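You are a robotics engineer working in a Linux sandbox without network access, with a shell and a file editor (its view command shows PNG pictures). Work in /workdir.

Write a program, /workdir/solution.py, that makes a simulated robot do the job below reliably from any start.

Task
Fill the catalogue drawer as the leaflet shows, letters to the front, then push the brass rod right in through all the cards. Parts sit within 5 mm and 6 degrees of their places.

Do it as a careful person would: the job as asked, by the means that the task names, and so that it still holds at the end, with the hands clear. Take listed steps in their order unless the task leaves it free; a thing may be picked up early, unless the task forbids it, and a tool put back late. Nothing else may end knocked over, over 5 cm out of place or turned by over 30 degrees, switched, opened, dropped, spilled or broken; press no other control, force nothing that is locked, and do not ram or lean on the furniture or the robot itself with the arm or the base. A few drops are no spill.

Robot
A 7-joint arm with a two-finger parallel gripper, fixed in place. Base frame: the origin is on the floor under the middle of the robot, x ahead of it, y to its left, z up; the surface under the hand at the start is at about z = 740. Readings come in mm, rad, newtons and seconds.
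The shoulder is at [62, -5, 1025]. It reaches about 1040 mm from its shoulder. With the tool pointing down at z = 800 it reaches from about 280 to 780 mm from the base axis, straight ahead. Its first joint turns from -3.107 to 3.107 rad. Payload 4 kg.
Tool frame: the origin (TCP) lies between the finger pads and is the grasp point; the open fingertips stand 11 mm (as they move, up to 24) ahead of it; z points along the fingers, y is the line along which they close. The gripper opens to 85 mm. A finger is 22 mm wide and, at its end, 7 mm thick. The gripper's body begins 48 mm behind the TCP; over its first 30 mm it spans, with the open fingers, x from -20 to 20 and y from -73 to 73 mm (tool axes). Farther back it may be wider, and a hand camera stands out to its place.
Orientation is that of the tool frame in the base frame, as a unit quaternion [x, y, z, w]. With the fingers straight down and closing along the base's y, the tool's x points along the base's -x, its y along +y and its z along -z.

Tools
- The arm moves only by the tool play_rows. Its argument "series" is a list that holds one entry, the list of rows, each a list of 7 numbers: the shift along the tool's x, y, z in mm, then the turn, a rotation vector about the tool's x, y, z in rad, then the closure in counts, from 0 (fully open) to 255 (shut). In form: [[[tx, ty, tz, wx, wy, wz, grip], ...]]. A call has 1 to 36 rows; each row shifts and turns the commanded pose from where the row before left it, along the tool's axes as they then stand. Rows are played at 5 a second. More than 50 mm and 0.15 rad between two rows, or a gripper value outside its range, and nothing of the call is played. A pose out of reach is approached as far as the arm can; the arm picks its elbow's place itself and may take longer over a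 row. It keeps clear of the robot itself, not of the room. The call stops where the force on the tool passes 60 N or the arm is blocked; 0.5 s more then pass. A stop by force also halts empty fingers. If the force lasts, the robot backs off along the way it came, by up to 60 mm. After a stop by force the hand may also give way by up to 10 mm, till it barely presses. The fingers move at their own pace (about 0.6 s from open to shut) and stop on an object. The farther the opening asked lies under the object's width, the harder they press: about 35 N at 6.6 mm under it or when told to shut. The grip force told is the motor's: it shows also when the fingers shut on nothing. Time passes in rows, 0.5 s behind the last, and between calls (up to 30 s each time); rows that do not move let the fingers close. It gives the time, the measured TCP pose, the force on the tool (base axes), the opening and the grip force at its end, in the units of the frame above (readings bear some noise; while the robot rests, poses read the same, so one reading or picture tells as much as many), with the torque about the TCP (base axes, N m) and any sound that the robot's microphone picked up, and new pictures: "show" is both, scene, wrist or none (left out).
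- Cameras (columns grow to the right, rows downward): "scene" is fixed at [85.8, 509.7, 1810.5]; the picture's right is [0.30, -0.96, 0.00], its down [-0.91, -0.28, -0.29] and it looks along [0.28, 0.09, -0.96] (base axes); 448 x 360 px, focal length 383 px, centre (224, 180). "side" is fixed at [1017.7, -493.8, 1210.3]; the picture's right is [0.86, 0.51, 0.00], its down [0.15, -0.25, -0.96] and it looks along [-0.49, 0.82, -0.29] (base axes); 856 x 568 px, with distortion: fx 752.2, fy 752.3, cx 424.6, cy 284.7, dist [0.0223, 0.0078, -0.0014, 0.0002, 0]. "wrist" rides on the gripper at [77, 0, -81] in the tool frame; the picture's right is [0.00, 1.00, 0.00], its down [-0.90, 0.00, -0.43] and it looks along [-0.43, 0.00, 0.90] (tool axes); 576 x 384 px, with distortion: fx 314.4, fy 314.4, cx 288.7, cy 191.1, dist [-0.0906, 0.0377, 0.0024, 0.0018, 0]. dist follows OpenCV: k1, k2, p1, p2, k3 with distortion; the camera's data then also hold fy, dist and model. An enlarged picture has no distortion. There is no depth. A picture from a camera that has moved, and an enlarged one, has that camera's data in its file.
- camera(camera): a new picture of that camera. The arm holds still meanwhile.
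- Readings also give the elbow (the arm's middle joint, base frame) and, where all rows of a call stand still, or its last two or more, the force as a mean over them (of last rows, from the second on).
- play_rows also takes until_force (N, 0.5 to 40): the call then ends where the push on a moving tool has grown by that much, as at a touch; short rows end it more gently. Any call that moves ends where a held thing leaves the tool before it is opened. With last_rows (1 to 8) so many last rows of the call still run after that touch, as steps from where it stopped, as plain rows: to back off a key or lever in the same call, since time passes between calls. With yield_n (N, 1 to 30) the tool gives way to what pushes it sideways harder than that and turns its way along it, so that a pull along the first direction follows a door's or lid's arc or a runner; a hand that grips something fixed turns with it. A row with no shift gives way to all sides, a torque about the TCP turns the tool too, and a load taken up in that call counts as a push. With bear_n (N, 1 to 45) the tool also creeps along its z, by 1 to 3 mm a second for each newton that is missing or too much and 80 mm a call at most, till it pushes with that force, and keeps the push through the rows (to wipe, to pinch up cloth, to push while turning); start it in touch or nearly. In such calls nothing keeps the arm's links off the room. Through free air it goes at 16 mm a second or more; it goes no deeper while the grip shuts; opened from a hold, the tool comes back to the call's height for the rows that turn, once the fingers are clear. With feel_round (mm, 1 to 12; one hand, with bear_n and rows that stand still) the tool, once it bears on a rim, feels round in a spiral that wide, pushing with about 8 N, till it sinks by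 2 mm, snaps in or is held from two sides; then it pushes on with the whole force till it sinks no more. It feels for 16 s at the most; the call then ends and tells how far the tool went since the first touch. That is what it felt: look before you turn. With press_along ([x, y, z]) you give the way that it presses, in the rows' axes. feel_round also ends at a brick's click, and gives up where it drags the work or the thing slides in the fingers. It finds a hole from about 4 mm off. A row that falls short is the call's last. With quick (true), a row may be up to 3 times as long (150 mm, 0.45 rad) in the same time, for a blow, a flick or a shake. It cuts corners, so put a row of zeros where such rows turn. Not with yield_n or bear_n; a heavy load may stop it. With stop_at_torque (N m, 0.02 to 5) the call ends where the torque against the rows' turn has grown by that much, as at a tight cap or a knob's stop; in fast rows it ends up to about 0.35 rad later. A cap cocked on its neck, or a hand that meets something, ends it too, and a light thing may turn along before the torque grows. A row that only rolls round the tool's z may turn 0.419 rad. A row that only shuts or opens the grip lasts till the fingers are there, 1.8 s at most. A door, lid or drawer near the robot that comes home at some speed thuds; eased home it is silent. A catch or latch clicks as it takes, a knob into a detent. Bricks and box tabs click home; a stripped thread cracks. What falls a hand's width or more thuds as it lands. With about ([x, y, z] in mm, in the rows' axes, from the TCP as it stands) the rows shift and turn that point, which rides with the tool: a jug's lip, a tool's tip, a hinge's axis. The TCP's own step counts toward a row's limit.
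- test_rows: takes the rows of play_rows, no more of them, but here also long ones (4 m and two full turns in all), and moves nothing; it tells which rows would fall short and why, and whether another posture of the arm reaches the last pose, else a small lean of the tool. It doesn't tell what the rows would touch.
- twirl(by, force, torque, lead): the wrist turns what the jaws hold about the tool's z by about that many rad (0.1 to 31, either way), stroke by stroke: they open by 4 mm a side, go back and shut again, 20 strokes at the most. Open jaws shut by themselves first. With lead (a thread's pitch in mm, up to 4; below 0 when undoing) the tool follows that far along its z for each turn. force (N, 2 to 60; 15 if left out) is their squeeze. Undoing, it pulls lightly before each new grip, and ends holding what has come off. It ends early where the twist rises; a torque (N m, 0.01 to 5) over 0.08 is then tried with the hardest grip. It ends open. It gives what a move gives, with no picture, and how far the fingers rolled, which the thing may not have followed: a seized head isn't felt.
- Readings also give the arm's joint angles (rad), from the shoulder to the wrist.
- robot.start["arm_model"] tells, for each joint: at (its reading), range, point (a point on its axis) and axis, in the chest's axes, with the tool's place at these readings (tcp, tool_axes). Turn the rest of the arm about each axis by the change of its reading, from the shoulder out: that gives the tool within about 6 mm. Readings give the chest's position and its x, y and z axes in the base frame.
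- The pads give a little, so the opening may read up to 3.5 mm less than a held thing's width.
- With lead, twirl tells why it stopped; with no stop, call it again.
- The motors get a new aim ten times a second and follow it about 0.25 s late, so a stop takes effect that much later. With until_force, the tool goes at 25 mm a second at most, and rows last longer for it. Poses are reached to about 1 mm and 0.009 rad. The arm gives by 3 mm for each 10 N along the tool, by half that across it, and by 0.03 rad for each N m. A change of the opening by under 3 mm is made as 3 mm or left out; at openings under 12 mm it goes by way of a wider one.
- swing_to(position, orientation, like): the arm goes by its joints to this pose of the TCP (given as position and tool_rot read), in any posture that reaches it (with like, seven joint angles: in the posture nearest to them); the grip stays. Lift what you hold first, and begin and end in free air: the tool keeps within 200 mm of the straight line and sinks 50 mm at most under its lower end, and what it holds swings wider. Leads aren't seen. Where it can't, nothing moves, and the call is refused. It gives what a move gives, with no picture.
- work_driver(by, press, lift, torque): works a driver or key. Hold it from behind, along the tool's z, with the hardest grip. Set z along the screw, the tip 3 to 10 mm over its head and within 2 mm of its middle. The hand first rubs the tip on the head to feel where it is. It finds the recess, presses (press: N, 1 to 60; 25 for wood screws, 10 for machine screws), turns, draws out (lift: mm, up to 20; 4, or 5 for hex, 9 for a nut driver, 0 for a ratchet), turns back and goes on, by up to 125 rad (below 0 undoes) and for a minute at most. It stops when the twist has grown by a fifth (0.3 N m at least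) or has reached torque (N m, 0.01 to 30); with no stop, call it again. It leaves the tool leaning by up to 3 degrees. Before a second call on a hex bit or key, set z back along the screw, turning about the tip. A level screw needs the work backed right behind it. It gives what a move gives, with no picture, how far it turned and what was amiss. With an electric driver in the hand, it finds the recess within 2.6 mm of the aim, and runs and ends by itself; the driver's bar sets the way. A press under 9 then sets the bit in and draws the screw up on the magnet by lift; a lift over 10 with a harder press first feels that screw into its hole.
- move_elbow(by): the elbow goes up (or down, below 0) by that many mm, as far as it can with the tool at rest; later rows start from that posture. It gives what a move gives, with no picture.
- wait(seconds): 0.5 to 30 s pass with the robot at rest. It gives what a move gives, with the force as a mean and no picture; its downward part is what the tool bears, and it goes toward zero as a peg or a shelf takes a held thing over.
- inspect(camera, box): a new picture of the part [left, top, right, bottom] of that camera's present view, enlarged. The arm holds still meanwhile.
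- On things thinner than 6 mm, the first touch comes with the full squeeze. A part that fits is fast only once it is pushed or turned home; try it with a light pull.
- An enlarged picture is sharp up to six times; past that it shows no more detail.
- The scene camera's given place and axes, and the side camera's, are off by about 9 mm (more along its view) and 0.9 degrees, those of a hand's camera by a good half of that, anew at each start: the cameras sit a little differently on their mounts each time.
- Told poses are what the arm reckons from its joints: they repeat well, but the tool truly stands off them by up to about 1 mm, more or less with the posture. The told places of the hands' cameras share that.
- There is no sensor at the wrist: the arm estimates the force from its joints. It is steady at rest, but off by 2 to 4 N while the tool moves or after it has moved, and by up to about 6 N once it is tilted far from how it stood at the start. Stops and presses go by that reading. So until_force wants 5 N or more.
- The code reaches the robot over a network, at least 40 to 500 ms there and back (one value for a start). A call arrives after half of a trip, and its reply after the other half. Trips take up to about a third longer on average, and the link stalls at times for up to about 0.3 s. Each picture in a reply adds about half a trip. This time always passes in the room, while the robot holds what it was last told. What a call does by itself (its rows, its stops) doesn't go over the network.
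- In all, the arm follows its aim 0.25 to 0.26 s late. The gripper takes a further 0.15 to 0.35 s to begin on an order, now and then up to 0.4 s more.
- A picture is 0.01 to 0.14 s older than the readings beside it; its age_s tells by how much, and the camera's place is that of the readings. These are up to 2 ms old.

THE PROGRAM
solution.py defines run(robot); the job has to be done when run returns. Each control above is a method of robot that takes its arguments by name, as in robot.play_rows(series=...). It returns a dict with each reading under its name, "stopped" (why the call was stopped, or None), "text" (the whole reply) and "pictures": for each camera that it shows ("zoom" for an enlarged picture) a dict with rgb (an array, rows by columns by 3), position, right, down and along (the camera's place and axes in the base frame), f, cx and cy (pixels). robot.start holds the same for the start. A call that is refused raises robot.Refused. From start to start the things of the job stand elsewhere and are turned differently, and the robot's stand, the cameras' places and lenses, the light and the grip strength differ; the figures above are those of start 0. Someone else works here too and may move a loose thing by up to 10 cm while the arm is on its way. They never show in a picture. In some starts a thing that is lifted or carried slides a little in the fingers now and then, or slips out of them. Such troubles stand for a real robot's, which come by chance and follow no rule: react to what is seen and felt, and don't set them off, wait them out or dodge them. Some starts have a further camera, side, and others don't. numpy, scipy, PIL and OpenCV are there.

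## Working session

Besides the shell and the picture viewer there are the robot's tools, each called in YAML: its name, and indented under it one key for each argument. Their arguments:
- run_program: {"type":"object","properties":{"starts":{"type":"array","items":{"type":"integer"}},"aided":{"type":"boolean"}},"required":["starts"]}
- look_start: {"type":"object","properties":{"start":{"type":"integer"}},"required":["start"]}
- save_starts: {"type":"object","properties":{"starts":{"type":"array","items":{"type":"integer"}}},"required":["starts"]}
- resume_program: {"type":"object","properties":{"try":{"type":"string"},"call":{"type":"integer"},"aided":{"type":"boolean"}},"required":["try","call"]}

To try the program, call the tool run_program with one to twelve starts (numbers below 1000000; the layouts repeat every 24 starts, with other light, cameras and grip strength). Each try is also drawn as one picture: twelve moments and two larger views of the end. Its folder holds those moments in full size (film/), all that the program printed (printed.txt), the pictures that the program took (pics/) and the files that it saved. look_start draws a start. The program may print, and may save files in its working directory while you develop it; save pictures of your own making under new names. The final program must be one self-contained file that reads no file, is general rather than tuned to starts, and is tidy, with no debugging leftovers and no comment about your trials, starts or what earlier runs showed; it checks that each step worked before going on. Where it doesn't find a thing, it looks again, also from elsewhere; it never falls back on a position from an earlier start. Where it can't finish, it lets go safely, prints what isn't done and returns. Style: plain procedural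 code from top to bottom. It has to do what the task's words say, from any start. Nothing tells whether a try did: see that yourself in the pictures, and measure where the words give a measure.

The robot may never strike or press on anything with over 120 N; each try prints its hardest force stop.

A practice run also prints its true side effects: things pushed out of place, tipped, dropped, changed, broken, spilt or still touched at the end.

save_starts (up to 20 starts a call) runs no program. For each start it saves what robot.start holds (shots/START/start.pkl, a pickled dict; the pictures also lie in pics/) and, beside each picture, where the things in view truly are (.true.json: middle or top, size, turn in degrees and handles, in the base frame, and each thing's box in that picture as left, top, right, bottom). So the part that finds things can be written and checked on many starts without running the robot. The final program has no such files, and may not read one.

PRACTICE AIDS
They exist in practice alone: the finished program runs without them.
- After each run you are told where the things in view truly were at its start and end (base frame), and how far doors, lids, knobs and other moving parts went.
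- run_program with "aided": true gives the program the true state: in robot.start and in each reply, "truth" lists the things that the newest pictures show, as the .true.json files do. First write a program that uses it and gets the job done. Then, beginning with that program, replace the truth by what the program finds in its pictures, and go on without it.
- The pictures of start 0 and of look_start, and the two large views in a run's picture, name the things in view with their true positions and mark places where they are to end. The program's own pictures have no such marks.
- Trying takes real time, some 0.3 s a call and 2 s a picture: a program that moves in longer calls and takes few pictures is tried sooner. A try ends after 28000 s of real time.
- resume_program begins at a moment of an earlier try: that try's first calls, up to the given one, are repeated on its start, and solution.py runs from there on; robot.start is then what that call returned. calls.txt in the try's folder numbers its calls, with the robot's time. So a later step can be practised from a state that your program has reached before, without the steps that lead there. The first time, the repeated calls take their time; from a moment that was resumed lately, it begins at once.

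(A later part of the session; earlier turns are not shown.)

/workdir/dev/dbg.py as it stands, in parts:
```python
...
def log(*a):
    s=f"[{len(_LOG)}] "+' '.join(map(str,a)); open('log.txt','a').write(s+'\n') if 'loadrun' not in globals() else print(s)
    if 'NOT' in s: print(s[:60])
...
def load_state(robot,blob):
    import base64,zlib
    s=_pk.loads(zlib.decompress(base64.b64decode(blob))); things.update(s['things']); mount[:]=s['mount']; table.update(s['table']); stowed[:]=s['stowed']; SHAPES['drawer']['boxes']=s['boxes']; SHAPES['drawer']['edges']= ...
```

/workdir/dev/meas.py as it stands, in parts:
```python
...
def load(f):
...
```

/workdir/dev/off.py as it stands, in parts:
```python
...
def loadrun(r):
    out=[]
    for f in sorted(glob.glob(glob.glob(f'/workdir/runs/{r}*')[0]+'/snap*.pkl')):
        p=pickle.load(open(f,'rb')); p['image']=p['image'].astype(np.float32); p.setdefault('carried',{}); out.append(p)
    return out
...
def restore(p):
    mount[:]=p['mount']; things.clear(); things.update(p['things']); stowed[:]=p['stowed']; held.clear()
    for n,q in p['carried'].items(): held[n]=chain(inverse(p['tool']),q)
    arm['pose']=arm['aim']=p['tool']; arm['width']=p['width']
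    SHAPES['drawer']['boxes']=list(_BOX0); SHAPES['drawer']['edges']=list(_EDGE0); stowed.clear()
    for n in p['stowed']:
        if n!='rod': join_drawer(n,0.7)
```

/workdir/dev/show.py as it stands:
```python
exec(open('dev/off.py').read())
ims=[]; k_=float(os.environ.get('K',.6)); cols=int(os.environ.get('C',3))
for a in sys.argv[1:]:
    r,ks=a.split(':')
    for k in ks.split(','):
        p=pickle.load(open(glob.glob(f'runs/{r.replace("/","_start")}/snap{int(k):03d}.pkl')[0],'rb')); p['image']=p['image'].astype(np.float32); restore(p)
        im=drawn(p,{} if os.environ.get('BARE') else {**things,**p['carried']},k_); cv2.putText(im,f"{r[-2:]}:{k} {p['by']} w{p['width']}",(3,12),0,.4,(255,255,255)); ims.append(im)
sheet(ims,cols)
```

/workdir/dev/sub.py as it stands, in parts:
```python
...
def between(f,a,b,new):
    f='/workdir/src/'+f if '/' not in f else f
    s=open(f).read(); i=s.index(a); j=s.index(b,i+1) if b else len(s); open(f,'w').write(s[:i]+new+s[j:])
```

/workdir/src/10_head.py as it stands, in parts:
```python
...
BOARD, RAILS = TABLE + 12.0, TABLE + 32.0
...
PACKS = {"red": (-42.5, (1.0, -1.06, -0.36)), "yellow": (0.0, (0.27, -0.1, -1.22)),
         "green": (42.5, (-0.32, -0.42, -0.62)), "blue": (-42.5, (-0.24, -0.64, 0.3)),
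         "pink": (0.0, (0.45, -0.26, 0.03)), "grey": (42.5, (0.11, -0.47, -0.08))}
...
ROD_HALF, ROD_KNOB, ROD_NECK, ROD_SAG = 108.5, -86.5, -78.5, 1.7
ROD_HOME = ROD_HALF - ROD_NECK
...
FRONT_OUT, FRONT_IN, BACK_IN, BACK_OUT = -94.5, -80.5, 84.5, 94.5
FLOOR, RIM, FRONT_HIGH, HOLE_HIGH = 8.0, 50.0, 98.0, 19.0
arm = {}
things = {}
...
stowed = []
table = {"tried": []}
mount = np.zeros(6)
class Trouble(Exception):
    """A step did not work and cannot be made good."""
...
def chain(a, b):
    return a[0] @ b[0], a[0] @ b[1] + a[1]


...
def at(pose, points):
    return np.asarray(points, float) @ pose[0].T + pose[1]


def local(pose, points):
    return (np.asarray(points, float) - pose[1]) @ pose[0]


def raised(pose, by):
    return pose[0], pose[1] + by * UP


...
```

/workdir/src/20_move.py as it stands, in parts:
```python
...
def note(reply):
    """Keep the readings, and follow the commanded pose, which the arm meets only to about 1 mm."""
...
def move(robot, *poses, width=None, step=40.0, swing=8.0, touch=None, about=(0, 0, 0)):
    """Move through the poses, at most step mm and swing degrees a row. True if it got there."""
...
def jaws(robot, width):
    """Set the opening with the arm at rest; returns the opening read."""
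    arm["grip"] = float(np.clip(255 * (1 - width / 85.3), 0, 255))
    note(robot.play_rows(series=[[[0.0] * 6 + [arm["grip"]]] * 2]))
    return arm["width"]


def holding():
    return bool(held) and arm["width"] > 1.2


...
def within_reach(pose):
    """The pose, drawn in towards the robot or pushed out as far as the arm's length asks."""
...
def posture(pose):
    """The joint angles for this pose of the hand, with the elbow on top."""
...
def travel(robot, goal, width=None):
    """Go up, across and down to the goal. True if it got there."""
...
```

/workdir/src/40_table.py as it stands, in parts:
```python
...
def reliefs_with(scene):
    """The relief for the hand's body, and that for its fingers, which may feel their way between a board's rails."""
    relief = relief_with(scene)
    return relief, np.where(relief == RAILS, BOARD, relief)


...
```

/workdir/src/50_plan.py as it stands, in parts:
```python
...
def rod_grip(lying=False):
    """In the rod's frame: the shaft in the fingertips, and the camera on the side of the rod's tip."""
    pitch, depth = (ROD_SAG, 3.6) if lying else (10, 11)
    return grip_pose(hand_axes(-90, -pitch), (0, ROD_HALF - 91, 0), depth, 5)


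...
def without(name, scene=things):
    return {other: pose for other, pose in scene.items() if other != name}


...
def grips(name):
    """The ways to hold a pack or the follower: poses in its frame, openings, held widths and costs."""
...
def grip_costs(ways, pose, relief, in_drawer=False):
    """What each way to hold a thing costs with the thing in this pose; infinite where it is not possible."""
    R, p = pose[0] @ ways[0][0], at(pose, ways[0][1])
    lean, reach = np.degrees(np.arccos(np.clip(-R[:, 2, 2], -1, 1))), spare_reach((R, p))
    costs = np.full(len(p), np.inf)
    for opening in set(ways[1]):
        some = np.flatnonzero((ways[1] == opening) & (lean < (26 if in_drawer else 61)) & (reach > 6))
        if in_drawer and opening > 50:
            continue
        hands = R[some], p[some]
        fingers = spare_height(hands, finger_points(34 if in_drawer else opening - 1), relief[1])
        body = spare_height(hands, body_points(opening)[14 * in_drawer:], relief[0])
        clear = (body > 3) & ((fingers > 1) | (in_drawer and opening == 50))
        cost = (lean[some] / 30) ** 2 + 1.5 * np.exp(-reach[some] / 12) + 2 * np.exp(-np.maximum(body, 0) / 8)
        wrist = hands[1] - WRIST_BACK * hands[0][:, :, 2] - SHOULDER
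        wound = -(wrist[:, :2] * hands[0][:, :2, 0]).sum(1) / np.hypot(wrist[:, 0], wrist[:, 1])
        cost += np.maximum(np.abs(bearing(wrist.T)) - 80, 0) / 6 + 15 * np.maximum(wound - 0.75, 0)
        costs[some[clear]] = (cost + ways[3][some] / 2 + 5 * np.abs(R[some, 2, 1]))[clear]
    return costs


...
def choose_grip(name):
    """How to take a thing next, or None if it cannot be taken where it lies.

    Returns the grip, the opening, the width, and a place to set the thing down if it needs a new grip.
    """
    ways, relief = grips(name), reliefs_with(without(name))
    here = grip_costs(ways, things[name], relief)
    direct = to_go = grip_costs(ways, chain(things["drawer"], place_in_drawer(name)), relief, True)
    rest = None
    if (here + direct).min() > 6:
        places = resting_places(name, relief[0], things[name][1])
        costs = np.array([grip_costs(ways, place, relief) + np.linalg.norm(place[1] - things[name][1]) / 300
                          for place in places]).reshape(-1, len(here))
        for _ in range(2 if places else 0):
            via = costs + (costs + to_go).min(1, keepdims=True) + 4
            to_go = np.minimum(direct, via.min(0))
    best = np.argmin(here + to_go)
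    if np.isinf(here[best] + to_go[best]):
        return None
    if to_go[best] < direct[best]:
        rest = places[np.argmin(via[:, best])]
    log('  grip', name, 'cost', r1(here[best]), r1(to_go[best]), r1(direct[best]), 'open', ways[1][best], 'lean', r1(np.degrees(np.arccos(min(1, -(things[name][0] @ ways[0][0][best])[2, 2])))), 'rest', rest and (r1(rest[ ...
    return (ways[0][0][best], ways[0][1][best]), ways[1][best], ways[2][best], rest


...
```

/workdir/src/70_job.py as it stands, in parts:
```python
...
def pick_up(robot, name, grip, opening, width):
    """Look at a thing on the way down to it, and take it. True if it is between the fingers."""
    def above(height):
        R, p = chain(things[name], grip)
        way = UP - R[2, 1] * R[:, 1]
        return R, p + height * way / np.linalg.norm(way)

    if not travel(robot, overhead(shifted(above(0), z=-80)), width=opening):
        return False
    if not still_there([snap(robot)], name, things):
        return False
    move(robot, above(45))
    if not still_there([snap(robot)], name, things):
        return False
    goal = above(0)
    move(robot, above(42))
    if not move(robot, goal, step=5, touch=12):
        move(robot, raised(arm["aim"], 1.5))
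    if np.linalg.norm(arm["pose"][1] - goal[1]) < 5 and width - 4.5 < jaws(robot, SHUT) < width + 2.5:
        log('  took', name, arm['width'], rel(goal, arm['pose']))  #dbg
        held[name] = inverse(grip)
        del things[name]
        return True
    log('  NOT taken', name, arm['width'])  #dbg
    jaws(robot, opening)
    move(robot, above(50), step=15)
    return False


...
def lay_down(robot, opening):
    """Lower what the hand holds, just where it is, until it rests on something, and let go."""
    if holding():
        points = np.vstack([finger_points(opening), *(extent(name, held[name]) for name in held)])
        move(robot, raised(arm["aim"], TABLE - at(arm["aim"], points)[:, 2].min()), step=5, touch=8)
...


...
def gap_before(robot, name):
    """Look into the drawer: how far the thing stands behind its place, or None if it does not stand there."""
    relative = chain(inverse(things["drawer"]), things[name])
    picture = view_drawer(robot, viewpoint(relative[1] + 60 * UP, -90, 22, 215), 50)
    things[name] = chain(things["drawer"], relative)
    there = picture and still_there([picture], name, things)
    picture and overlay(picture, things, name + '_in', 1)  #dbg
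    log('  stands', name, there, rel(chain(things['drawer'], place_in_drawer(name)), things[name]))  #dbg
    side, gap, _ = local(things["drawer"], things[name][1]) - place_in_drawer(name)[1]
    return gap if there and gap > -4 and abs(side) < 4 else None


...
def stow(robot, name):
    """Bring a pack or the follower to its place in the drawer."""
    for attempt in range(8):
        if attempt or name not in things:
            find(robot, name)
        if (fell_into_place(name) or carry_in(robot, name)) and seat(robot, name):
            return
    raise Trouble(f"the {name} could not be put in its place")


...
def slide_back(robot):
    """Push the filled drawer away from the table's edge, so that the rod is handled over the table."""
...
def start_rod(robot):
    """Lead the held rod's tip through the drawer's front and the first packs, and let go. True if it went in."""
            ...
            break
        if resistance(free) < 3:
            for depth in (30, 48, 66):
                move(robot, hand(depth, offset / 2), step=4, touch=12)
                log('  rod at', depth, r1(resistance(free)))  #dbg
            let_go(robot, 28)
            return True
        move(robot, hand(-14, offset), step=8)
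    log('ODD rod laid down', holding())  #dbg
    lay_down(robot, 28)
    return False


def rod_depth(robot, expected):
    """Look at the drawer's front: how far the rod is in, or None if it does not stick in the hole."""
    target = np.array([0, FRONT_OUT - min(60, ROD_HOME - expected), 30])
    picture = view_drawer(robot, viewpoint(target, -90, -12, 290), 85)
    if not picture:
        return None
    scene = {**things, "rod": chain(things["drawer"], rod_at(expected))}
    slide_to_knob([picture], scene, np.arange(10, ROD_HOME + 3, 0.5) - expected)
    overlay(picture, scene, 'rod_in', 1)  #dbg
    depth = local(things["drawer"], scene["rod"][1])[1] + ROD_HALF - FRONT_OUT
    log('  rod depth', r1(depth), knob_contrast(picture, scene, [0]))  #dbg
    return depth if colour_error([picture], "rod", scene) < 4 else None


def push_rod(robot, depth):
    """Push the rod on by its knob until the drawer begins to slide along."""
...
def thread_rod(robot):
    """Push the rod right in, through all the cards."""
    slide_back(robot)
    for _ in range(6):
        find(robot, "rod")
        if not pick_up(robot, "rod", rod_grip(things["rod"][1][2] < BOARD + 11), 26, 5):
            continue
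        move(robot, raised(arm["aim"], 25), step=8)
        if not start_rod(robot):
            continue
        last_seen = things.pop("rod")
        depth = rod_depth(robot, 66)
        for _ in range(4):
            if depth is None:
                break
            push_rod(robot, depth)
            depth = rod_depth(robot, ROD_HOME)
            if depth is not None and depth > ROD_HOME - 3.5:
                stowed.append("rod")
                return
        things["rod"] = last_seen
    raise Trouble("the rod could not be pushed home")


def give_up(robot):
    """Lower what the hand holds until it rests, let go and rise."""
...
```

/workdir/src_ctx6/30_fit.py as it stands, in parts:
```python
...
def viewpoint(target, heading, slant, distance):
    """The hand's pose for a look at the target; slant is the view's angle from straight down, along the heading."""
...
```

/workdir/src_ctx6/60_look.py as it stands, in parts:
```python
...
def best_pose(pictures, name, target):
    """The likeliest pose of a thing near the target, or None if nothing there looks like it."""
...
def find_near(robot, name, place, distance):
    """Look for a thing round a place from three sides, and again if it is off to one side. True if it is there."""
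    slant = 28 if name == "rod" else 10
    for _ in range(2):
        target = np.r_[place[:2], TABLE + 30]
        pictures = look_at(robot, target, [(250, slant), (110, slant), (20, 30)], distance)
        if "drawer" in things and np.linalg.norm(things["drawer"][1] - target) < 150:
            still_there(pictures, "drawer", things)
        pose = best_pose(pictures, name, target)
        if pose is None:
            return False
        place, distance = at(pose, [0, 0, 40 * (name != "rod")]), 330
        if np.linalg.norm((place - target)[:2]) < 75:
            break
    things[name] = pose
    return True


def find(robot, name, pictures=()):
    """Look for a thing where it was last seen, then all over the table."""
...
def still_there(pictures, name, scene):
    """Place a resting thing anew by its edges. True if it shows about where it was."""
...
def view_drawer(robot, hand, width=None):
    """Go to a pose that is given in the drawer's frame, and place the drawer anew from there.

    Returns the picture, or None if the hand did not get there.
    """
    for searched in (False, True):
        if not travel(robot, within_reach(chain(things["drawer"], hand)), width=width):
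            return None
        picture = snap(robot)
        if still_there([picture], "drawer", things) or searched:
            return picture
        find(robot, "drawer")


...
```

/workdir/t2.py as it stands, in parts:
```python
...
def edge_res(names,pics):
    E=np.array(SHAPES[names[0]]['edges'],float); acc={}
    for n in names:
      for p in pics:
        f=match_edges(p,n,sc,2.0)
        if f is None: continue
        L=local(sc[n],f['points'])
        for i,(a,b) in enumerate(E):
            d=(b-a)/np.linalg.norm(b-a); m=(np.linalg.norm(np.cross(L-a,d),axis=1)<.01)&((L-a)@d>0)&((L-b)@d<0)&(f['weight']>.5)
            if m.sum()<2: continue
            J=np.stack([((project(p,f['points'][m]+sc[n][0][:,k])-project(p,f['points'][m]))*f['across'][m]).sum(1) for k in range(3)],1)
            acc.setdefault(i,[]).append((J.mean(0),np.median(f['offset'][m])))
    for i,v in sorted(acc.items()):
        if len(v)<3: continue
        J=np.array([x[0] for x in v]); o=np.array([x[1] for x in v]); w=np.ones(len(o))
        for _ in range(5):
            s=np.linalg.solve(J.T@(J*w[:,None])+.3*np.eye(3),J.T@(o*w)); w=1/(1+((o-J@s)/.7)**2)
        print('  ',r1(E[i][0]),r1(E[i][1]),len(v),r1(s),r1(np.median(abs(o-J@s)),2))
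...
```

```bash
cd /workdir && cat > /tmp/e.py <<'E'
from dev.sub import *
sub('60_look.py','''    Returns the picture, or None if the hand did not get there.
    """
    for searched in (False, True):
        if not travel(robot, within_reach(chain(things["drawer"], hand)), width=width):
            return None
''','''    Returns the picture, or None if the hand did not get there with what it holds.
    """
    for searched in (False, True):
        if not travel(robot, within_reach(chain(things["drawer"], hand)), width=width) and held:
            return None
''')
sub('70_job.py','''    there = picture and still_there([picture], name, things)
    picture and overlay''','''    there = still_there([picture], name, things)
    overlay''')
sub('70_job.py','''    picture = view_drawer(robot, viewpoint(target, -90, -12, 290), 85)
    if not picture:
        return None
''','''    hand = viewpoint(target, -90, -12, 290)
    if abs(posture(chain(things["drawer"], hand))[0]) > 95:
        hand = viewpoint(target, 90, 12, 290)
    picture = view_drawer(robot, hand, 85)
''')
sub('70_job.py','''    log('ODD rod laid down', holding())  #dbg
    lay_down(robot, 28)
    return False
''','''    return False


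def carry_rod(robot):
    """Take the rod and start it in its hole, or else lay it back where it was. True if it went in."""
    if not pick_up(robot, "rod", rod_grip(things["rod"][1][2] < BOARD + 11), 26, 5):
        return False
    taken = arm["aim"]
    move(robot, raised(taken, 25), step=8)
    if start_rod(robot):
        return True
    log('ODD rod laid down', holding())  #dbg
    travel(robot, raised(taken, 70))
    lay_down(robot, 28)
    return False
''')
between('70_job.py','''        if not pick_up(robot, "rod", rod_grip(things["rod"][1][2] < BOARD + 11), 26, 5):
            continue''','        last_seen','''        side, ahead, _ = local(things["drawer"], at(things["rod"], [0, ROD_HALF, 0]))
        started = abs(side) < 12 and ahead > FRONT_IN and local(things["drawer"], things["rod"][1])[1] < 0
        if not (started and things["rod"][1][2] < RAILS) and not carry_rod(robot):
            continue
''')
E
PYTHONPATH=. python /tmp/e.py && cat dev/e5.py; sed -n '/^def thread_rod/,/^def give_up/p' src/70_job.py
```

```text
def rodpics(robot,tag):
    R=chain(arm['pose'],held['rod'])
    overlay(snap(robot),{**things,'rod':R},tag,1)
    for y in (45,90): overlay(snap(robot,6,at(R,[0,y,0])),{'rod':R},tag+'z',1)
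    overlay(snap(robot,2.2,at(R,[0,66,0])),{'rod':R},tag+'m',1)
def run(robot):
    load_state(robot,STATE); note(robot.start)
    locate_drawer(robot)
    pick_up(robot,'rod',rod_grip(),28,5); rodpics(robot,'took')
    move(robot, raised(arm["aim"], 25), step=10)
    hand=lambda d,up=0: carrying("rod", chain(things["drawer"], raised(rod_at(d), up)))
    travel(robot,hand(-5,125)); p=snap(robot); still_there([p],'drawer',things); overlay(p,{**things,**p['carried']},'high',1)
    move(robot,hand(-25,110),hand(-25),step=20); rodpics(robot,'low'); print(_TRACE[-1])
    move(robot,hand(-4),step=5); rodpics(robot,'near'); side(robot, at(things["drawer"], [0, FRONT_OUT - 10, HOLE_HIGH]), 6)
    for d in (15,40,66):
        ok=move(robot,hand(d),step=4,touch=8); print(d,ok,_TRACE[-1]); snap(robot)
    let_go(robot,28); side(robot, at(things["drawer"], [0, FRONT_OUT - 70, HOLE_HIGH]), 4)
    locate_drawer(robot)
    def hand(depth, lift=0.0):
        R = hand_axes(-90, -3)
        return chain(things["drawer"], (R, np.array([0, FRONT_OUT + depth - 2 * ROD_HALF, 6 + lift]) - R @ [11, 0, 24.4]))
    travel(robot, hand(55, 50), width=0); snap(robot); move(robot, hand(55), step=10); print(_TRACE[-1])
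    for depth in (100, 150, 180, 184,188,192,200,215):
        ok = move(robot, hand(depth), step=4, touch=25); print(depth,ok,_TRACE[-1]); snap(robot)
        if depth in (184,192): side(robot, at(things["drawer"], [0, FRONT_OUT - 10, HOLE_HIGH]), 6)
    move(robot, hand(200), hand(200, 120)); locate_drawer(robot)
    side(robot, at(things["drawer"], [0, FRONT_OUT - 10, HOLE_HIGH]), 6)
def thread_rod(robot):
    """Push the rod right in, through all the cards."""
    slide_back(robot)
    for _ in range(6):
        find(robot, "rod")
        side, ahead, _ = local(things["drawer"], at(things["rod"], [0, ROD_HALF, 0]))
        started = abs(side) < 12 and ahead > FRONT_IN and local(things["drawer"], things["rod"][1])[1] < 0
        if not (started and things["rod"][1][2] < RAILS) and not carry_rod(robot):
            continue
        last_seen = things.pop("rod")
        depth = rod_depth(robot, 66)
        for _ in range(4):
            if depth is None:
                break
            push_rod(robot, depth)
            depth = rod_depth(robot, ROD_HOME)
            if depth is not None and depth > ROD_HOME - 3.5:
                stowed.append("rod")
                return
        things["rod"] = last_seen
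    raise Trouble("the rod could not be pushed home")


def give_up(robot):
```

```bash
cd /workdir && cat > /tmp/e.py <<'E'
from dev.sub import *
between('70_job.py','def thread_rod','def give_up','''def thread_rod(robot):
    """Push the rod right in, through all the cards."""
    slide_back(robot)
    for _ in range(6):
        find(robot, "rod")
        side, along, height = local(things["rod"], at(things["drawer"], [0, FRONT_OUT, HOLE_HIGH]))
        if np.hypot(side, height) < 14 and abs(along) < ROD_HALF - 10:
            depth = ROD_HALF - along
        else:
            depth = rod_depth(robot, 66) if carry_rod(robot) else None
        for _ in range(4):
            if depth is None:
                break
            push_rod(robot, depth)
            depth = rod_depth(robot, ROD_HOME)
            if depth is not None and depth > ROD_HOME - 3.5:
                stowed.append("rod")
                return
    raise Trouble("the rod could not be pushed home")


''')
E
PYTHONPATH=. python /tmp/e.py && cat > dev/r1.py <<'E'
def run(robot):
    load_state(robot,STATE); note(robot.start); arm['grip']=0.0
    todo=[n for n in [*PACKS,'follower'] if n not in stowed]
    try:
        if todo: find(robot,todo[0])
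        for name in todo: stow(robot,name)
        thread_rod(robot); print('done')
    except Trouble as t: give_up(robot); print('Stopped',t)
E
./mkr 028_start77 blue dev/r1.py
```

```text
(no output)
```

resume_program:
  try: "028_start77"
  call: 150

```text
start 77: the program ran to its end; ended at 894 s after 181 calls; force stops 0; side effects: none; picture: runs/029_start77/film.png
truly, at the start (base frame, mm): catalogue drawer middle [461.0, 462.0, 789.0], turned -38.0 degrees; red card pack middle [507.0, 208.0, 797.0], turned -42.0 degrees; yellow card pack middle [132.0, 485.0, 797.0], turned -57.0 degrees; green card pack middle [557.0, 264.0, 797.0], turned -42.0 degrees; blue card pack middle [258.0, 566.0, 797.0], turned -57.0 degrees; pink card pack middle [457.0, 151.0, 797.0], turned -42.0 degrees; grey card pack middle [195.0, 526.0, 797.0], turned -57.0 degrees; follower block middle [110.0, 728.0, 790.0], turned 79.0 degrees; brass rod middle [628.0, 154.0, 768.0], turned -42.0 degrees; card board middle [173.0, 559.0, 755.0], turned -57.0 degrees
truly, at the end (base frame, mm): catalogue drawer middle [419.0, 431.0, 789.0], turned -56.0 degrees; red card pack middle [361.0, 392.0, 793.0], turned -56.0 degrees; yellow card pack middle [380.0, 404.0, 793.0], turned -56.0 degrees; green card pack middle [398.0, 416.0, 793.0], turned -56.0 degrees; blue card pack middle [152.0, 657.0, 763.0], turned -47.0 degrees; pink card pack middle [457.0, 151.0, 797.0], turned -42.0 degrees; grey card pack middle [201.0, 517.0, 797.0], turned -55.0 degrees; follower block middle [97.0, 741.0, 790.0], turned 65.0 degrees; brass rod middle [628.0, 154.0, 768.0], turned -42.0 degrees; card board middle [170.0, 563.0, 755.0], turned -56.0 degrees
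[11]   NOT taken blue 84.7
[16]   NOT taken blue 84.7
[21]   NOT taken blue 84.7
[26]   NOT taken blue 84.7
[31]   NOT taken blue 84.7
[36]   NOT taken blue 85.1
Stopped the blue could not be put in its place
```

```bash
cd /workdir && head -30 runs/029_start77/log.txt | cut -c1-170; head -60 runs/029_start77/trace.txt | tail -42| cut -c1-200; python dev/show.py 029/77:4,5,6,7,10,11
```

```text
[3]   near blue 0.21 ([226.0, 544.0, 740.0], -57.0)
[3]   near best blue 0.62 ([268.0, 571.0, 769.0], [0.0, 0.87, 0.5])
[3] ODD shove blue 5.688731245194191 ([291.0, 476.0, 804.0], [0.0, 0.0, -1.0], [-59.0, 91.0, 0.0])
[6]   near blue -0.2 ([203.0, 646.0, 740.0], -56.0)
[6]   near best blue 0.71 ([218.0, 647.0, 773.0], [0.17, 0.99, 0.01])
[6] ODD shove blue 9.362548165884185 ([239.0, 549.0, 790.0], [0.0, 0.0, -1.0], [-35.0, 53.0, 0.0])
[9]   near blue -0.2 ([146.0, 652.0, 740.0], -47.0)
[9]   near best blue 0.76 ([184.0, 687.0, 763.0], [-0.0, 1.0, 0.0])
[9]   grip blue cost 3.4 17.4 inf open 85.0 lean 45.0 rest ([281.0, 675.0, 802.0], [0.7, -0.7, 0.0])
[10]   there blue [0.86, 0.86] (0.94, 135, 0.4) ([-0.5, -0.0, -0.1], [0.0, -0.1, -0.0])
[11]   there blue [0.82, 0.82] (0.98, 62, 0.2) ([0.1, -0.0, 0.1], [0.0, 0.1, 0.0])
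[11]    move short stopped in row 9: the force on the tool changed by as much as was asked; the commanded pose now lies on the row's line, as far along as the tool got ([
[11]   NOT taken blue 84.7
[14]   near blue -0.21 ([147.0, 653.0, 740.0], -47.0)
[14]   near best blue 0.76 ([184.0, 687.0, 763.0], [-0.0, 1.0, -0.0])
[14]   grip blue cost 3.4 17.4 inf open 85.0 lean 45.0 rest ([281.0, 675.0, 802.0], [0.7, -0.7, 0.0])
[15]   there blue [0.88, 0.88] (0.96, 138, 0.3) ([-0.2, -0.0, -0.1], [0.0, -0.1, -0.0])
[16]   there blue [0.82, 0.82] (0.98, 63, 0.2) ([0.1, -0.0, 0.2], [0.0, 0.0, 0.0])
[16]    move short stopped in row 8: the force on the tool changed by as much as was asked; the commanded pose now lies on the row's line, as far along as the tool got ([
[16]   NOT taken blue 84.7
[19]   near blue -0.21 ([146.0, 653.0, 740.0], -47.0)
[19]   near best blue 0.79 ([184.0, 687.0, 763.0], [-0.0, 1.0, -0.0])
[19]   grip blue cost 3.4 17.4 inf open 85.0 lean 45.0 rest ([281.0, 675.0, 802.0], [0.7, -0.7, 0.0])
[20]   there blue [0.83, 0.83] (0.91, 133, 0.3) ([0.2, -0.0, -0.2], [0.0, -0.0, -0.0])
[21]   there blue [0.82, 0.82] (0.98, 62, 0.2) ([-0.3, -0.0, 0.4], [0.0, 0.1, 0.0])
[21]    move short stopped in row 9: the force on the tool changed by as much as was asked; the commanded pose now lies on the row's line, as far along as the tool got ([
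[21]   NOT taken blue 84.7
[24]   near blue -0.21 ([147.0, 653.0, 740.0], -48.0)
[24]   near best blue 0.78 ([184.0, 687.0, 763.0], [-0.0, 1.0, -0.0])
[24]   grip blue cost 3.4 17.4 inf open 85.0 lean 45.0 rest ([281.0, 675.0, 802.0], [0.7, -0.7, 0.0])
411.7 sw 11 st 708 q [1.2, 0.96, -0.16, 0.53, -0.12, 1.58, 1.28] p [203.0, 665.0, 996.0] w 85.1 F [0.3, -0.2, -1.1]  
413.1 sw 11 st 708 q [1.2, 0.96, -0.16, 0.54, -0.12, 1.57, 1.28] p [204.0, 665.0, 996.0] w 85.1 F [0.5, -0.5, -1.1]  
421.6 sw 1 st 709 q [1.47, 0.95, 0.04, 0.54, 0.23, 1.58, -1.31] p [212.0, 663.0, 996.0] w 85.1 F [0.2, 1.4, -1.2]  
422.6 sw 1 st 709 q [1.47, 0.95, 0.04, 0.54, 0.23, 1.58, -1.31] p [212.0, 663.0, 996.0] w 85.1 F [0.3, 1.4, -1.2]  
424.1 sw 1 st 709 q [1.47, 0.95, 0.04, 0.54, 0.23, 1.58, -1.31] p [212.0, 663.0, 996.0] w 85.1 F [0.2, 1.4, -1.2]  
429.1 sw 1 st 636 q [1.3, 0.7, 0.03, 1.06, -0.05, 1.31, -2.71] p [218.0, 581.0, 981.0] w 85.1 F [0.0, 1.0, -0.1]  
430.1 sw 1 st 637 q [1.3, 0.7, 0.03, 1.06, -0.05, 1.31, -2.71] p [218.0, 582.0, 981.0] w 85.1 F [-0.1, 1.0, -0.5]  
447.7 sw 3 st 589 q [1.23, 0.83, -0.05, 1.3, 0.04, 1.02, -2.27] p [239.0, 549.0, 835.0] w 0.0 F [0.4, 0.0, -0.5]  
450.5 sw 4 st 582 q [1.22, 0.89, -0.06, 1.33, 0.06, 0.92, -2.28] p [239.0, 548.0, 790.0] w 0.0 F [0.6, 1.2, -1.2]  
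454.9 sw 4 st 624 q [1.31, 0.98, -0.05, 1.12, 0.04, 1.04, -2.35] p [203.0, 602.0, 790.0] w 0.0 F [1.3, -0.9, -0.8]  
456.1 sw 4 st 619 q [1.3, 0.97, -0.05, 1.15, 0.04, 1.02, -2.34] p [207.0, 596.0, 790.0] w 0.0 F [0.5, -0.2, -0.4]  
457.7 sw 4 st 629 q [1.31, 0.89, -0.04, 1.1, 0.04, 1.15, -2.33] p [207.0, 596.0, 850.0] w 0.0 F [-0.2, 0.0, -1.6]  
458.9 sw 4 st 642 q [1.31, 0.84, -0.04, 1.03, 0.03, 1.28, -2.33] p [207.0, 596.0, 904.0] w 0.0 F [0.3, -0.5, -1.7]  
460.4 sw 4 st 654 q [1.31, 0.82, -0.04, 0.96, 0.03, 1.37, -2.33] p [207.0, 596.0, 940.0] w 84.7 F [-0.1, -0.4, -1.0]  
471.9 sw 5 st 716 q [1.28, 0.99, -0.04, 0.46, -0.24, 1.62, 1.31] p [175.0, 679.0, 996.0] w 84.7 F [1.2, -0.4, -1.8]  
472.9 sw 5 st 716 q [1.28, 0.99, -0.04, 0.45, -0.24, 1.62, 1.31] p [174.0, 680.0, 996.0] w 84.7 F [1.4, -0.2, -1.8]  
474.4 sw 5 st 716 q [1.28, 0.99, -0.04, 0.45, -0.24, 1.62, 1.31] p [174.0, 680.0, 996.0] w 84.7 F [1.4, -0.2, -1.8]  
482.9 sw 2 st 717 q [1.52, 1.0, 0.05, 0.45, 0.22, 1.63, -1.29] p [182.0, 678.0, 996.0] w 84.7 F [1.1, 1.0, -1.2]  
483.9 sw 1 st 717 q [1.52, 0.99, 0.05, 0.45, 0.22, 1.63, -1.29] p [183.0, 678.0, 996.0] w 84.7 F [1.1, 1.2, -1.2]  
485.4 sw 1 st 717 q [1.52, 0.99, 0.05, 0.45, 0.22, 1.63, -1.29] p [183.0, 678.0, 996.0] w 84.7 F [1.2, 1.1, -1.2]  
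490.5 sw 0 st 668 q [1.35, 0.8, 0.05, 0.87, -0.07, 1.41, -2.7] p [196.0, 621.0, 981.0] w 84.7 F [0.4, 1.0, -1.3]  
491.5 sw 0 st 668 q [1.35, 0.8, 0.05, 0.87, -0.07, 1.41, -2.7] p [198.0, 620.0, 981.0] w 84.7 F [-0.3, 1.0, -1.2]  
511.8 sw -1 st 563 q [1.16, 0.5, 0.07, 1.41, -0.07, 1.16, -2.68] p [277.0, 473.0, 981.0] w 84.7 F [0.7, 0.1, -1.1]  
526.5 sw 3 st 455 q [0.9, 0.54, -0.06, 1.83, -1.02, 0.91, 2.1] p [165.0, 510.0, 940.0] w 84.7 F [0.4, 0.2, -1.3]  
528.1 sw 2 st 546 q [0.98, 0.78, -0.03, 1.48, -0.99, 0.93, 1.96] p [201.0, 613.0, 904.0] w 84.7 F [0.4, 0.1, -1.3]  
530.1 sw 5 st 553 q [1.05, 0.95, -0.08, 1.45, -1.09, 0.77, 2.06] p [162.0, 655.0, 819.0] w 84.7 F [0.9, 0.3, -0.3]  
531.6 sw 5 st 553 q [1.05, 0.96, -0.08, 1.45, -1.09, 0.76, 2.06] p [163.0, 655.0, 815.0] w 84.7 F [0.2, -0.4, -0.6]  
534.1 sw 6 st 555 q [1.04, 1.0, -0.1, 1.44, -1.1, 0.73, 2.09] p [162.0, 656.0, 791.0] w 85.1 F [-1.1, 0.0, -1.6] stopped in row 9: the force on the tool changed by as much as was asked; the commanded 
535.1 sw 7 st 553 q [1.03, 1.0, -0.11, 1.45, -1.11, 0.73, 2.1] p [163.0, 654.0, 793.0] w 84.7 F [-1.2, -0.3, -2.1]  
536.3 sw 7 st 553 q [1.03, 1.0, -0.11, 1.45, -1.11, 0.73, 2.1] p [163.0, 654.0, 793.0] w 84.7 F [-0.9, -0.4, -2.2]  
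537.7 sw 6 st 552 q [1.04, 0.94, -0.1, 1.46, -1.07, 0.76, 2.04] p [164.0, 654.0, 823.0] w 84.7 F [-0.2, -0.7, -1.6]  
539.1 sw 3 st 559 q [1.07, 0.81, -0.04, 1.43, -1.0, 0.87, 1.88] p [164.0, 653.0, 905.0] w 84.7 F [0.5, 0.6, -1.7]  
540.2 sw 3 st 565 q [1.08, 0.76, -0.03, 1.4, -0.95, 0.92, 1.8] p [163.0, 652.0, 940.0] w 84.7 F [-0.2, -0.1, -2.0]  
543.7 sw 5 st 720 q [1.28, 1.02, -0.01, 0.4, -0.25, 1.66, 1.3] p [179.0, 682.0, 996.0] w 84.7 F [0.8, -0.4, -1.9]  
544.7 sw 5 st 720 q [1.28, 1.02, -0.01, 0.4, -0.26, 1.66, 1.3] p [179.0, 682.0, 996.0] w 84.7 F [0.7, -0.4, -1.9]  
546.2 sw 5 st 720 q [1.28, 1.02, -0.01, 0.4, -0.26, 1.66, 1.3] p [179.0, 682.0, 996.0] w 84.7 F [0.7, -0.3, -1.9]  
554.6 sw 1 st 720 q [1.51, 1.01, 0.06, 0.41, 0.22, 1.65, -1.28] p [187.0, 680.0, 997.0] w 84.7 F [0.3, 1.1, -0.4]  
555.6 sw 1 st 720 q [1.51, 1.01, 0.06, 0.41, 0.22, 1.65, -1.28] p [187.0, 680.0, 997.0] w 84.7 F [0.3, 1.1, -0.3]  
557.1 sw 1 st 720 q [1.51, 1.01, 0.06, 0.41, 0.22, 1.65, -1.28] p [187.0, 680.0, 997.0] w 84.7 F [0.3, 1.1, -0.3]  
562.2 sw 1 st 655 q [1.34, 0.75, 0.02, 0.96, -0.04, 1.36, -2.72] p [199.0, 606.0, 980.0] w 84.7 F [0.2, -1.0, -1.6]  
563.2 sw 1 st 655 q [1.34, 0.75, 0.02, 0.95, -0.04, 1.36, -2.71] p [198.0, 606.0, 981.0] w 84.7 F [0.2, -1.0, -1.5]  
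579.1 sw -1 st 563 q [1.17, 0.5, 0.08, 1.41, -0.08, 1.16, -2.68] p [278.0, 473.0, 982.0] w 84.7 F [1.4, 0.7, -0.7]  
```

View /workdir/pics/a.png

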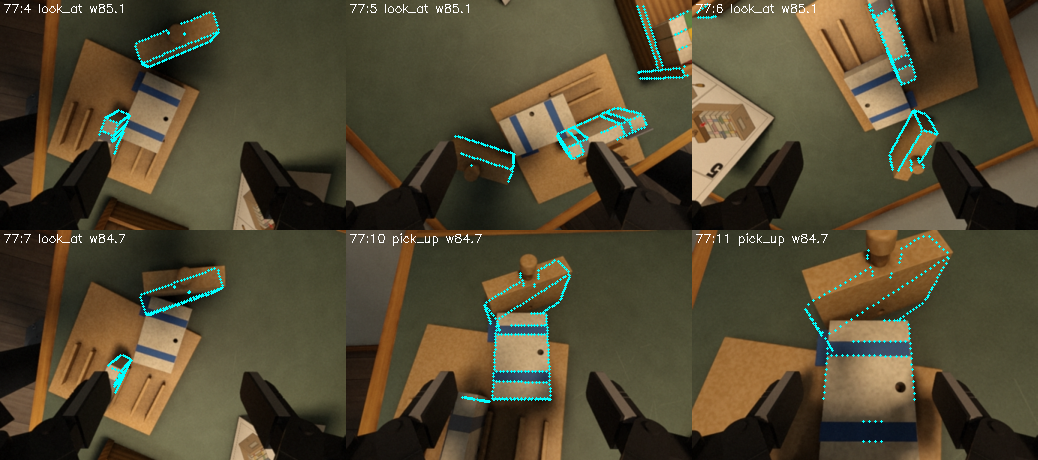

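```bash
cd /workdir && cat > /tmp/e.py <<'E'
from dev.sub import *
sub('10_head.py','table = {"tried": []}','table = {"tried": [], "missed": []}')
sub('50_plan.py','''    costs = np.full(len(p), np.inf)
    for opening in set(ways[1]):
        some = np.flatnonzero((ways[1] == opening) & (lean < (26 if in_drawer else 61)) & (reach > 6))
''','''    misses = sum((np.linalg.norm(p - place, axis=1) < 25) & (R[:, :, 2] @ axes[:, 2] > 0.95)
                 for axes, place in table["missed"])
    costs, possible = np.full(len(p), np.inf), (lean < (26 if in_drawer else 61)) & (reach > 6) & (misses < 2)
    for opening in set(ways[1]):
        some = np.flatnonzero(possible & (ways[1] == opening))
''')
sub('70_job.py','''    jaws(robot, opening)
    move(robot, above(50), step=15)
''','''    table["missed"].append(goal)
    jaws(robot, opening)
    move(robot, above(50), step=15)
''')
sub('70_job.py','''    for attempt in range(8):
        if attempt or''','''    table.update(tried=[], missed=[])
    for attempt in range(12):
        if attempt or''')
sub('60_look.py','''        if "drawer" in things and np.linalg.norm(things["drawer"][1] - target) < 150:
            still_there(pictures, "drawer", things)
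''','''        for other in [other for other, pose in things.items() if np.linalg.norm(pose[1] - target) < 180]:
            still_there(pictures, other, things)
''')
E
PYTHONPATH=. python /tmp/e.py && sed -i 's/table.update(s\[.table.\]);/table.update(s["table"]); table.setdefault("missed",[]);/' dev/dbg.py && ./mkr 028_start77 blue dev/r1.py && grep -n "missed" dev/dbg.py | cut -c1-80
```

```text
50:    s=_pk.loads(zlib.decompress(base64.b64decode(blob))); things.update(s['th
```

resume_program:
  try: "028_start77"
  call: 150

```text
start 77: the program ran to its end; ended at 1069 s after 208 calls; force stops 0; side effects: none; picture: runs/030_start77/film.png
truly, at the start (base frame, mm): catalogue drawer middle [461.0, 462.0, 789.0], turned -38.0 degrees; red card pack middle [507.0, 208.0, 797.0], turned -42.0 degrees; yellow card pack middle [132.0, 485.0, 797.0], turned -57.0 degrees; green card pack middle [557.0, 264.0, 797.0], turned -42.0 degrees; blue card pack middle [258.0, 566.0, 797.0], turned -57.0 degrees; pink card pack middle [457.0, 151.0, 797.0], turned -42.0 degrees; grey card pack middle [195.0, 526.0, 797.0], turned -57.0 degrees; follower block middle [110.0, 728.0, 790.0], turned 79.0 degrees; brass rod middle [628.0, 154.0, 768.0], turned -42.0 degrees; card board middle [173.0, 559.0, 755.0], turned -57.0 degrees
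truly, at the end (base frame, mm): catalogue drawer middle [419.0, 431.0, 789.0], turned -56.0 degrees; red card pack middle [361.0, 392.0, 793.0], turned -56.0 degrees; yellow card pack middle [380.0, 404.0, 793.0], turned -56.0 degrees; green card pack middle [398.0, 416.0, 793.0], turned -56.0 degrees; blue card pack middle [196.0, 544.0, 781.0], turned -46.0 degrees; pink card pack middle [457.0, 151.0, 797.0], turned -42.0 degrees; grey card pack middle [196.0, 484.0, 797.0], turned -46.0 degrees; follower block middle [110.0, 728.0, 790.0], turned 79.0 degrees; brass rod middle [628.0, 154.0, 768.0], turned -42.0 degrees; card board middle [158.0, 525.0, 755.0], turned -47.0 degrees
[5]   NOT taken blue 79.6
[10]   NOT taken blue 85.1
Stopped the blue could not be put in its place
```

```bash
cd /workdir && grep -v "there" runs/030_start77/log.txt | head -50 | cut -c1-190; python dev/show.py 030/77:4,5,6,11,12,13,14,15,16
```

```text
[3]   near blue 0.21 ([226.0, 544.0, 740.0], -57.0)
[3]   near best blue 0.64 ([268.0, 571.0, 769.0], [0.0, 0.87, 0.5])
[3]   grip blue cost 6.1 17.9 inf open 85.0 lean 48.3 rest ([339.0, 621.0, 802.0], [0.5, -0.9, 0.0])
[5]   NOT taken blue 79.6
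[5]    move short None ([-5.7, 1.9, 9.3], [1.1, -0.5, 1.2]) [-0.3, -1.1, -2.2] [0.8, 1.09, -0.08, 1.12, -0.76, 1.32, 1.44]
[8]   near blue 0.1 ([224.0, 544.0, 740.0], -58.0)
[8]   near best blue 0.66 ([265.0, 571.0, 769.0], [0.0, 0.87, 0.5])
[8]   grip blue cost 6.1 17.9 inf open 85.0 lean 48.3 rest ([339.0, 621.0, 802.0], [0.5, -0.9, 0.0])
[10]   NOT taken blue 85.1
[13]   near blue 0.14 ([222.0, 543.0, 740.0], -58.0)
[13]   near best blue 0.64 ([263.0, 570.0, 769.0], [0.0, 0.87, 0.5])
[13] ODD shove blue 4.69866076160878 ([286.0, 474.0, 804.0], [0.0, 0.0, -1.0], [-35.0, 54.0, 0.0])
[16]   near blue -0.05 ([227.0, 601.0, 740.0], -57.0)
[16]   near best blue 0.68 ([238.0, 608.0, 780.0], [0.0, 1.0, 0.01])
[16] ODD shove blue 0.9651787993124525 ([257.0, 510.0, 797.0], [0.0, 0.0, -1.0], [-35.0, 54.0, 0.0])
[19]   near blue -0.18 ([199.0, 645.0, 740.0], -57.0)
[19]   near best blue 0.7 ([213.0, 648.0, 773.0], [0.17, 0.99, 0.0])
[19] ODD shove blue 12.34998311593705 ([233.0, 549.0, 790.0], [0.0, 0.0, -1.0], [-35.0, 54.0, 0.0])
[19]    move short stopped in row 3: the force on the tool changed by as much as was asked; the commanded pose now lies on the row's line, as far along as the tool got ([0.6, 62.7, -4.5], [-
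[22]   near blue -0.21 ([184.0, 630.0, 740.0], -50.0)
[22]   near best blue 0.67 ([213.0, 648.0, 773.0], [0.17, 0.99, 0.0])
[22] ODD shove blue 20.601045573272792 ([238.0, 665.0, 790.0], [0.0, 0.0, -1.0], [-54.0, -35.0, 0.0])
[25]   near blue -0.24 ([164.0, 613.0, 740.0], -38.0)
[25]   near best blue 0.64 ([173.0, 623.0, 772.0], [0.15, 0.99, 0.03])
[25] ODD shove blue 38.935480687888685 ([76.0, 650.0, 801.0], [0.0, 0.0, -1.0], [51.0, -39.0, 0.0])
[28]   near blue -0.24 ([168.0, 589.0, 740.0], 162.0)
[28]   near best blue 0.58 ([190.0, 611.0, 774.0], [0.19, 0.98, 0.04])
[28] ODD shove blue 31.692504295471768 ([82.0, 640.0, 791.0], [0.1, 0.3, -1.0], [60.0, -47.0, 0.0])
[31]   near blue -0.19 ([206.0, 559.0, 752.0], -61.0)
[31]   near best blue 0.54 ([227.0, 576.0, 781.0], [0.0, 1.0, 0.01])
[31] ODD shove blue None None
[34]   near blue -0.09 ([207.0, 558.0, 740.0], -56.0)
[34]   near best blue 0.62 ([227.0, 576.0, 780.0], [-0.0, 1.0, 0.0])
[34] ODD shove blue None None
[37]   near blue -0.08 ([207.0, 558.0, 740.0], -56.0)
[37]   near best blue 0.6 ([227.0, 576.0, 781.0], [0.0, 1.0, 0.01])
[37] ODD shove blue None None
[40]   near blue -0.1 ([208.0, 559.0, 740.0], -57.0)
[40]   near best blue 0.61 ([227.0, 576.0, 781.0], [0.0, 1.0, 0.01])
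[40] ODD shove blue None None
```

View /workdir/pics/a.png

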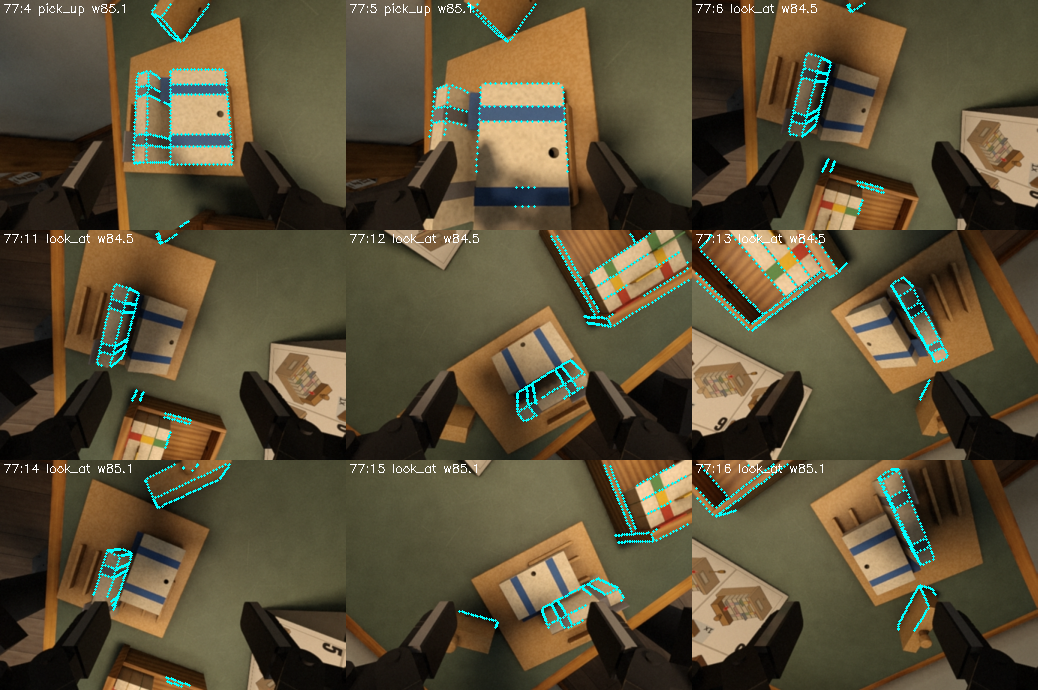

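```bash
cd /workdir && cat > /tmp/e.py <<'E'
from dev.sub import *
sub('50_plan.py','range(2 if places else 0)','range(4 if places else 0)')
sub('70_job.py','''    for _ in range(4):
        plan = choose_grip''','''    for _ in range(5):
        plan = choose_grip''')
E
PYTHONPATH=. python /tmp/e.py && cat > dev/t30.py <<'E'
exec(open('dev/off.py').read())
import time
P=loadrun('030_start77'); S=pickle.load(open('runs/028_start77/state_blue.pkl','rb')); table.update(S['table'])
for k in (16,19,31):
    restore(P[k-1]); pose=best_pose(P[k-3:k],'blue',np.array([220,600,770.])); things['blue']=pose
    t=time.time(); print(choose_grip('blue') is not None,time.time()-t)
    ways=grips('blue'); h=grip_costs(ways,pose,reliefs_with(without('blue'))); print(np.isfinite(h).sum())
E
python dev/t30.py
```

```text
[0]   near blue -0.07 ([228.0, 601.0, 740.0], -57.0)
[0]   near best blue 0.68 ([238.0, 608.0, 780.0], [0.0, 1.0, 0.01])
False 3.920029878616333
0
[0]   near blue -0.17 ([199.0, 645.0, 740.0], -57.0)
[0]   near best blue 0.7 ([213.0, 648.0, 773.0], [0.17, 0.99, 0.0])
[0]   grip blue cost 0.8 26.7 inf open 85.0 lean 4.5 rest ([398.0, 659.0, 751.0], [-0.9, -0.5, 0.0])
True 3.0724120140075684
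5
[0]   near blue -0.15 ([219.0, 568.0, 740.0], -46.0)
[0]   near best blue 0.53 ([227.0, 576.0, 781.0], [0.0, 1.0, 0.01])
False 3.885366916656494
0
```

```bash
cd /workdir && ./mkr 028_start77 blue dev/r1.py
```

```text
(no output)
```

resume_program:
  try: "028_start77"
  call: 150

```text
start 77: the program ran to its end; ended at 1062 s after 313 calls; force stops 0; side effects: none; picture: runs/031_start77/film.png
truly, at the start (base frame, mm): catalogue drawer middle [461.0, 462.0, 789.0], turned -38.0 degrees; red card pack middle [507.0, 208.0, 797.0], turned -42.0 degrees; yellow card pack middle [132.0, 485.0, 797.0], turned -57.0 degrees; green card pack middle [557.0, 264.0, 797.0], turned -42.0 degrees; blue card pack middle [258.0, 566.0, 797.0], turned -57.0 degrees; pink card pack middle [457.0, 151.0, 797.0], turned -42.0 degrees; grey card pack middle [195.0, 526.0, 797.0], turned -57.0 degrees; follower block middle [110.0, 728.0, 790.0], turned 79.0 degrees; brass rod middle [628.0, 154.0, 768.0], turned -42.0 degrees; card board middle [173.0, 559.0, 755.0], turned -57.0 degrees
truly, at the end (base frame, mm): catalogue drawer middle [473.0, 462.0, 789.0], turned -57.0 degrees; red card pack middle [414.0, 425.0, 793.0], turned -57.0 degrees; yellow card pack middle [433.0, 436.0, 793.0], turned -57.0 degrees; green card pack middle [452.0, 448.0, 793.0], turned -57.0 degrees; blue card pack middle [470.0, 461.0, 793.0], turned -57.0 degrees; pink card pack middle [488.0, 473.0, 793.0], turned -57.0 degrees; grey card pack middle [507.0, 484.0, 793.0], turned -57.0 degrees; follower block middle [530.0, 497.0, 798.0], turned 123.0 degrees; brass rod middle [461.0, 454.0, 758.0], turned -57.0 degrees; card board middle [160.0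, 551.0, 755.0], turned -57.0 degrees; card and rod board middle [537.0, 181.0, 756.0], turned -42.0 degrees; catalogue leaflet middle [618.0, 667.0, 873.0], turned -37.0 degrees
[5]   NOT taken blue 85.1
[10]   NOT taken blue 79.6
done
```

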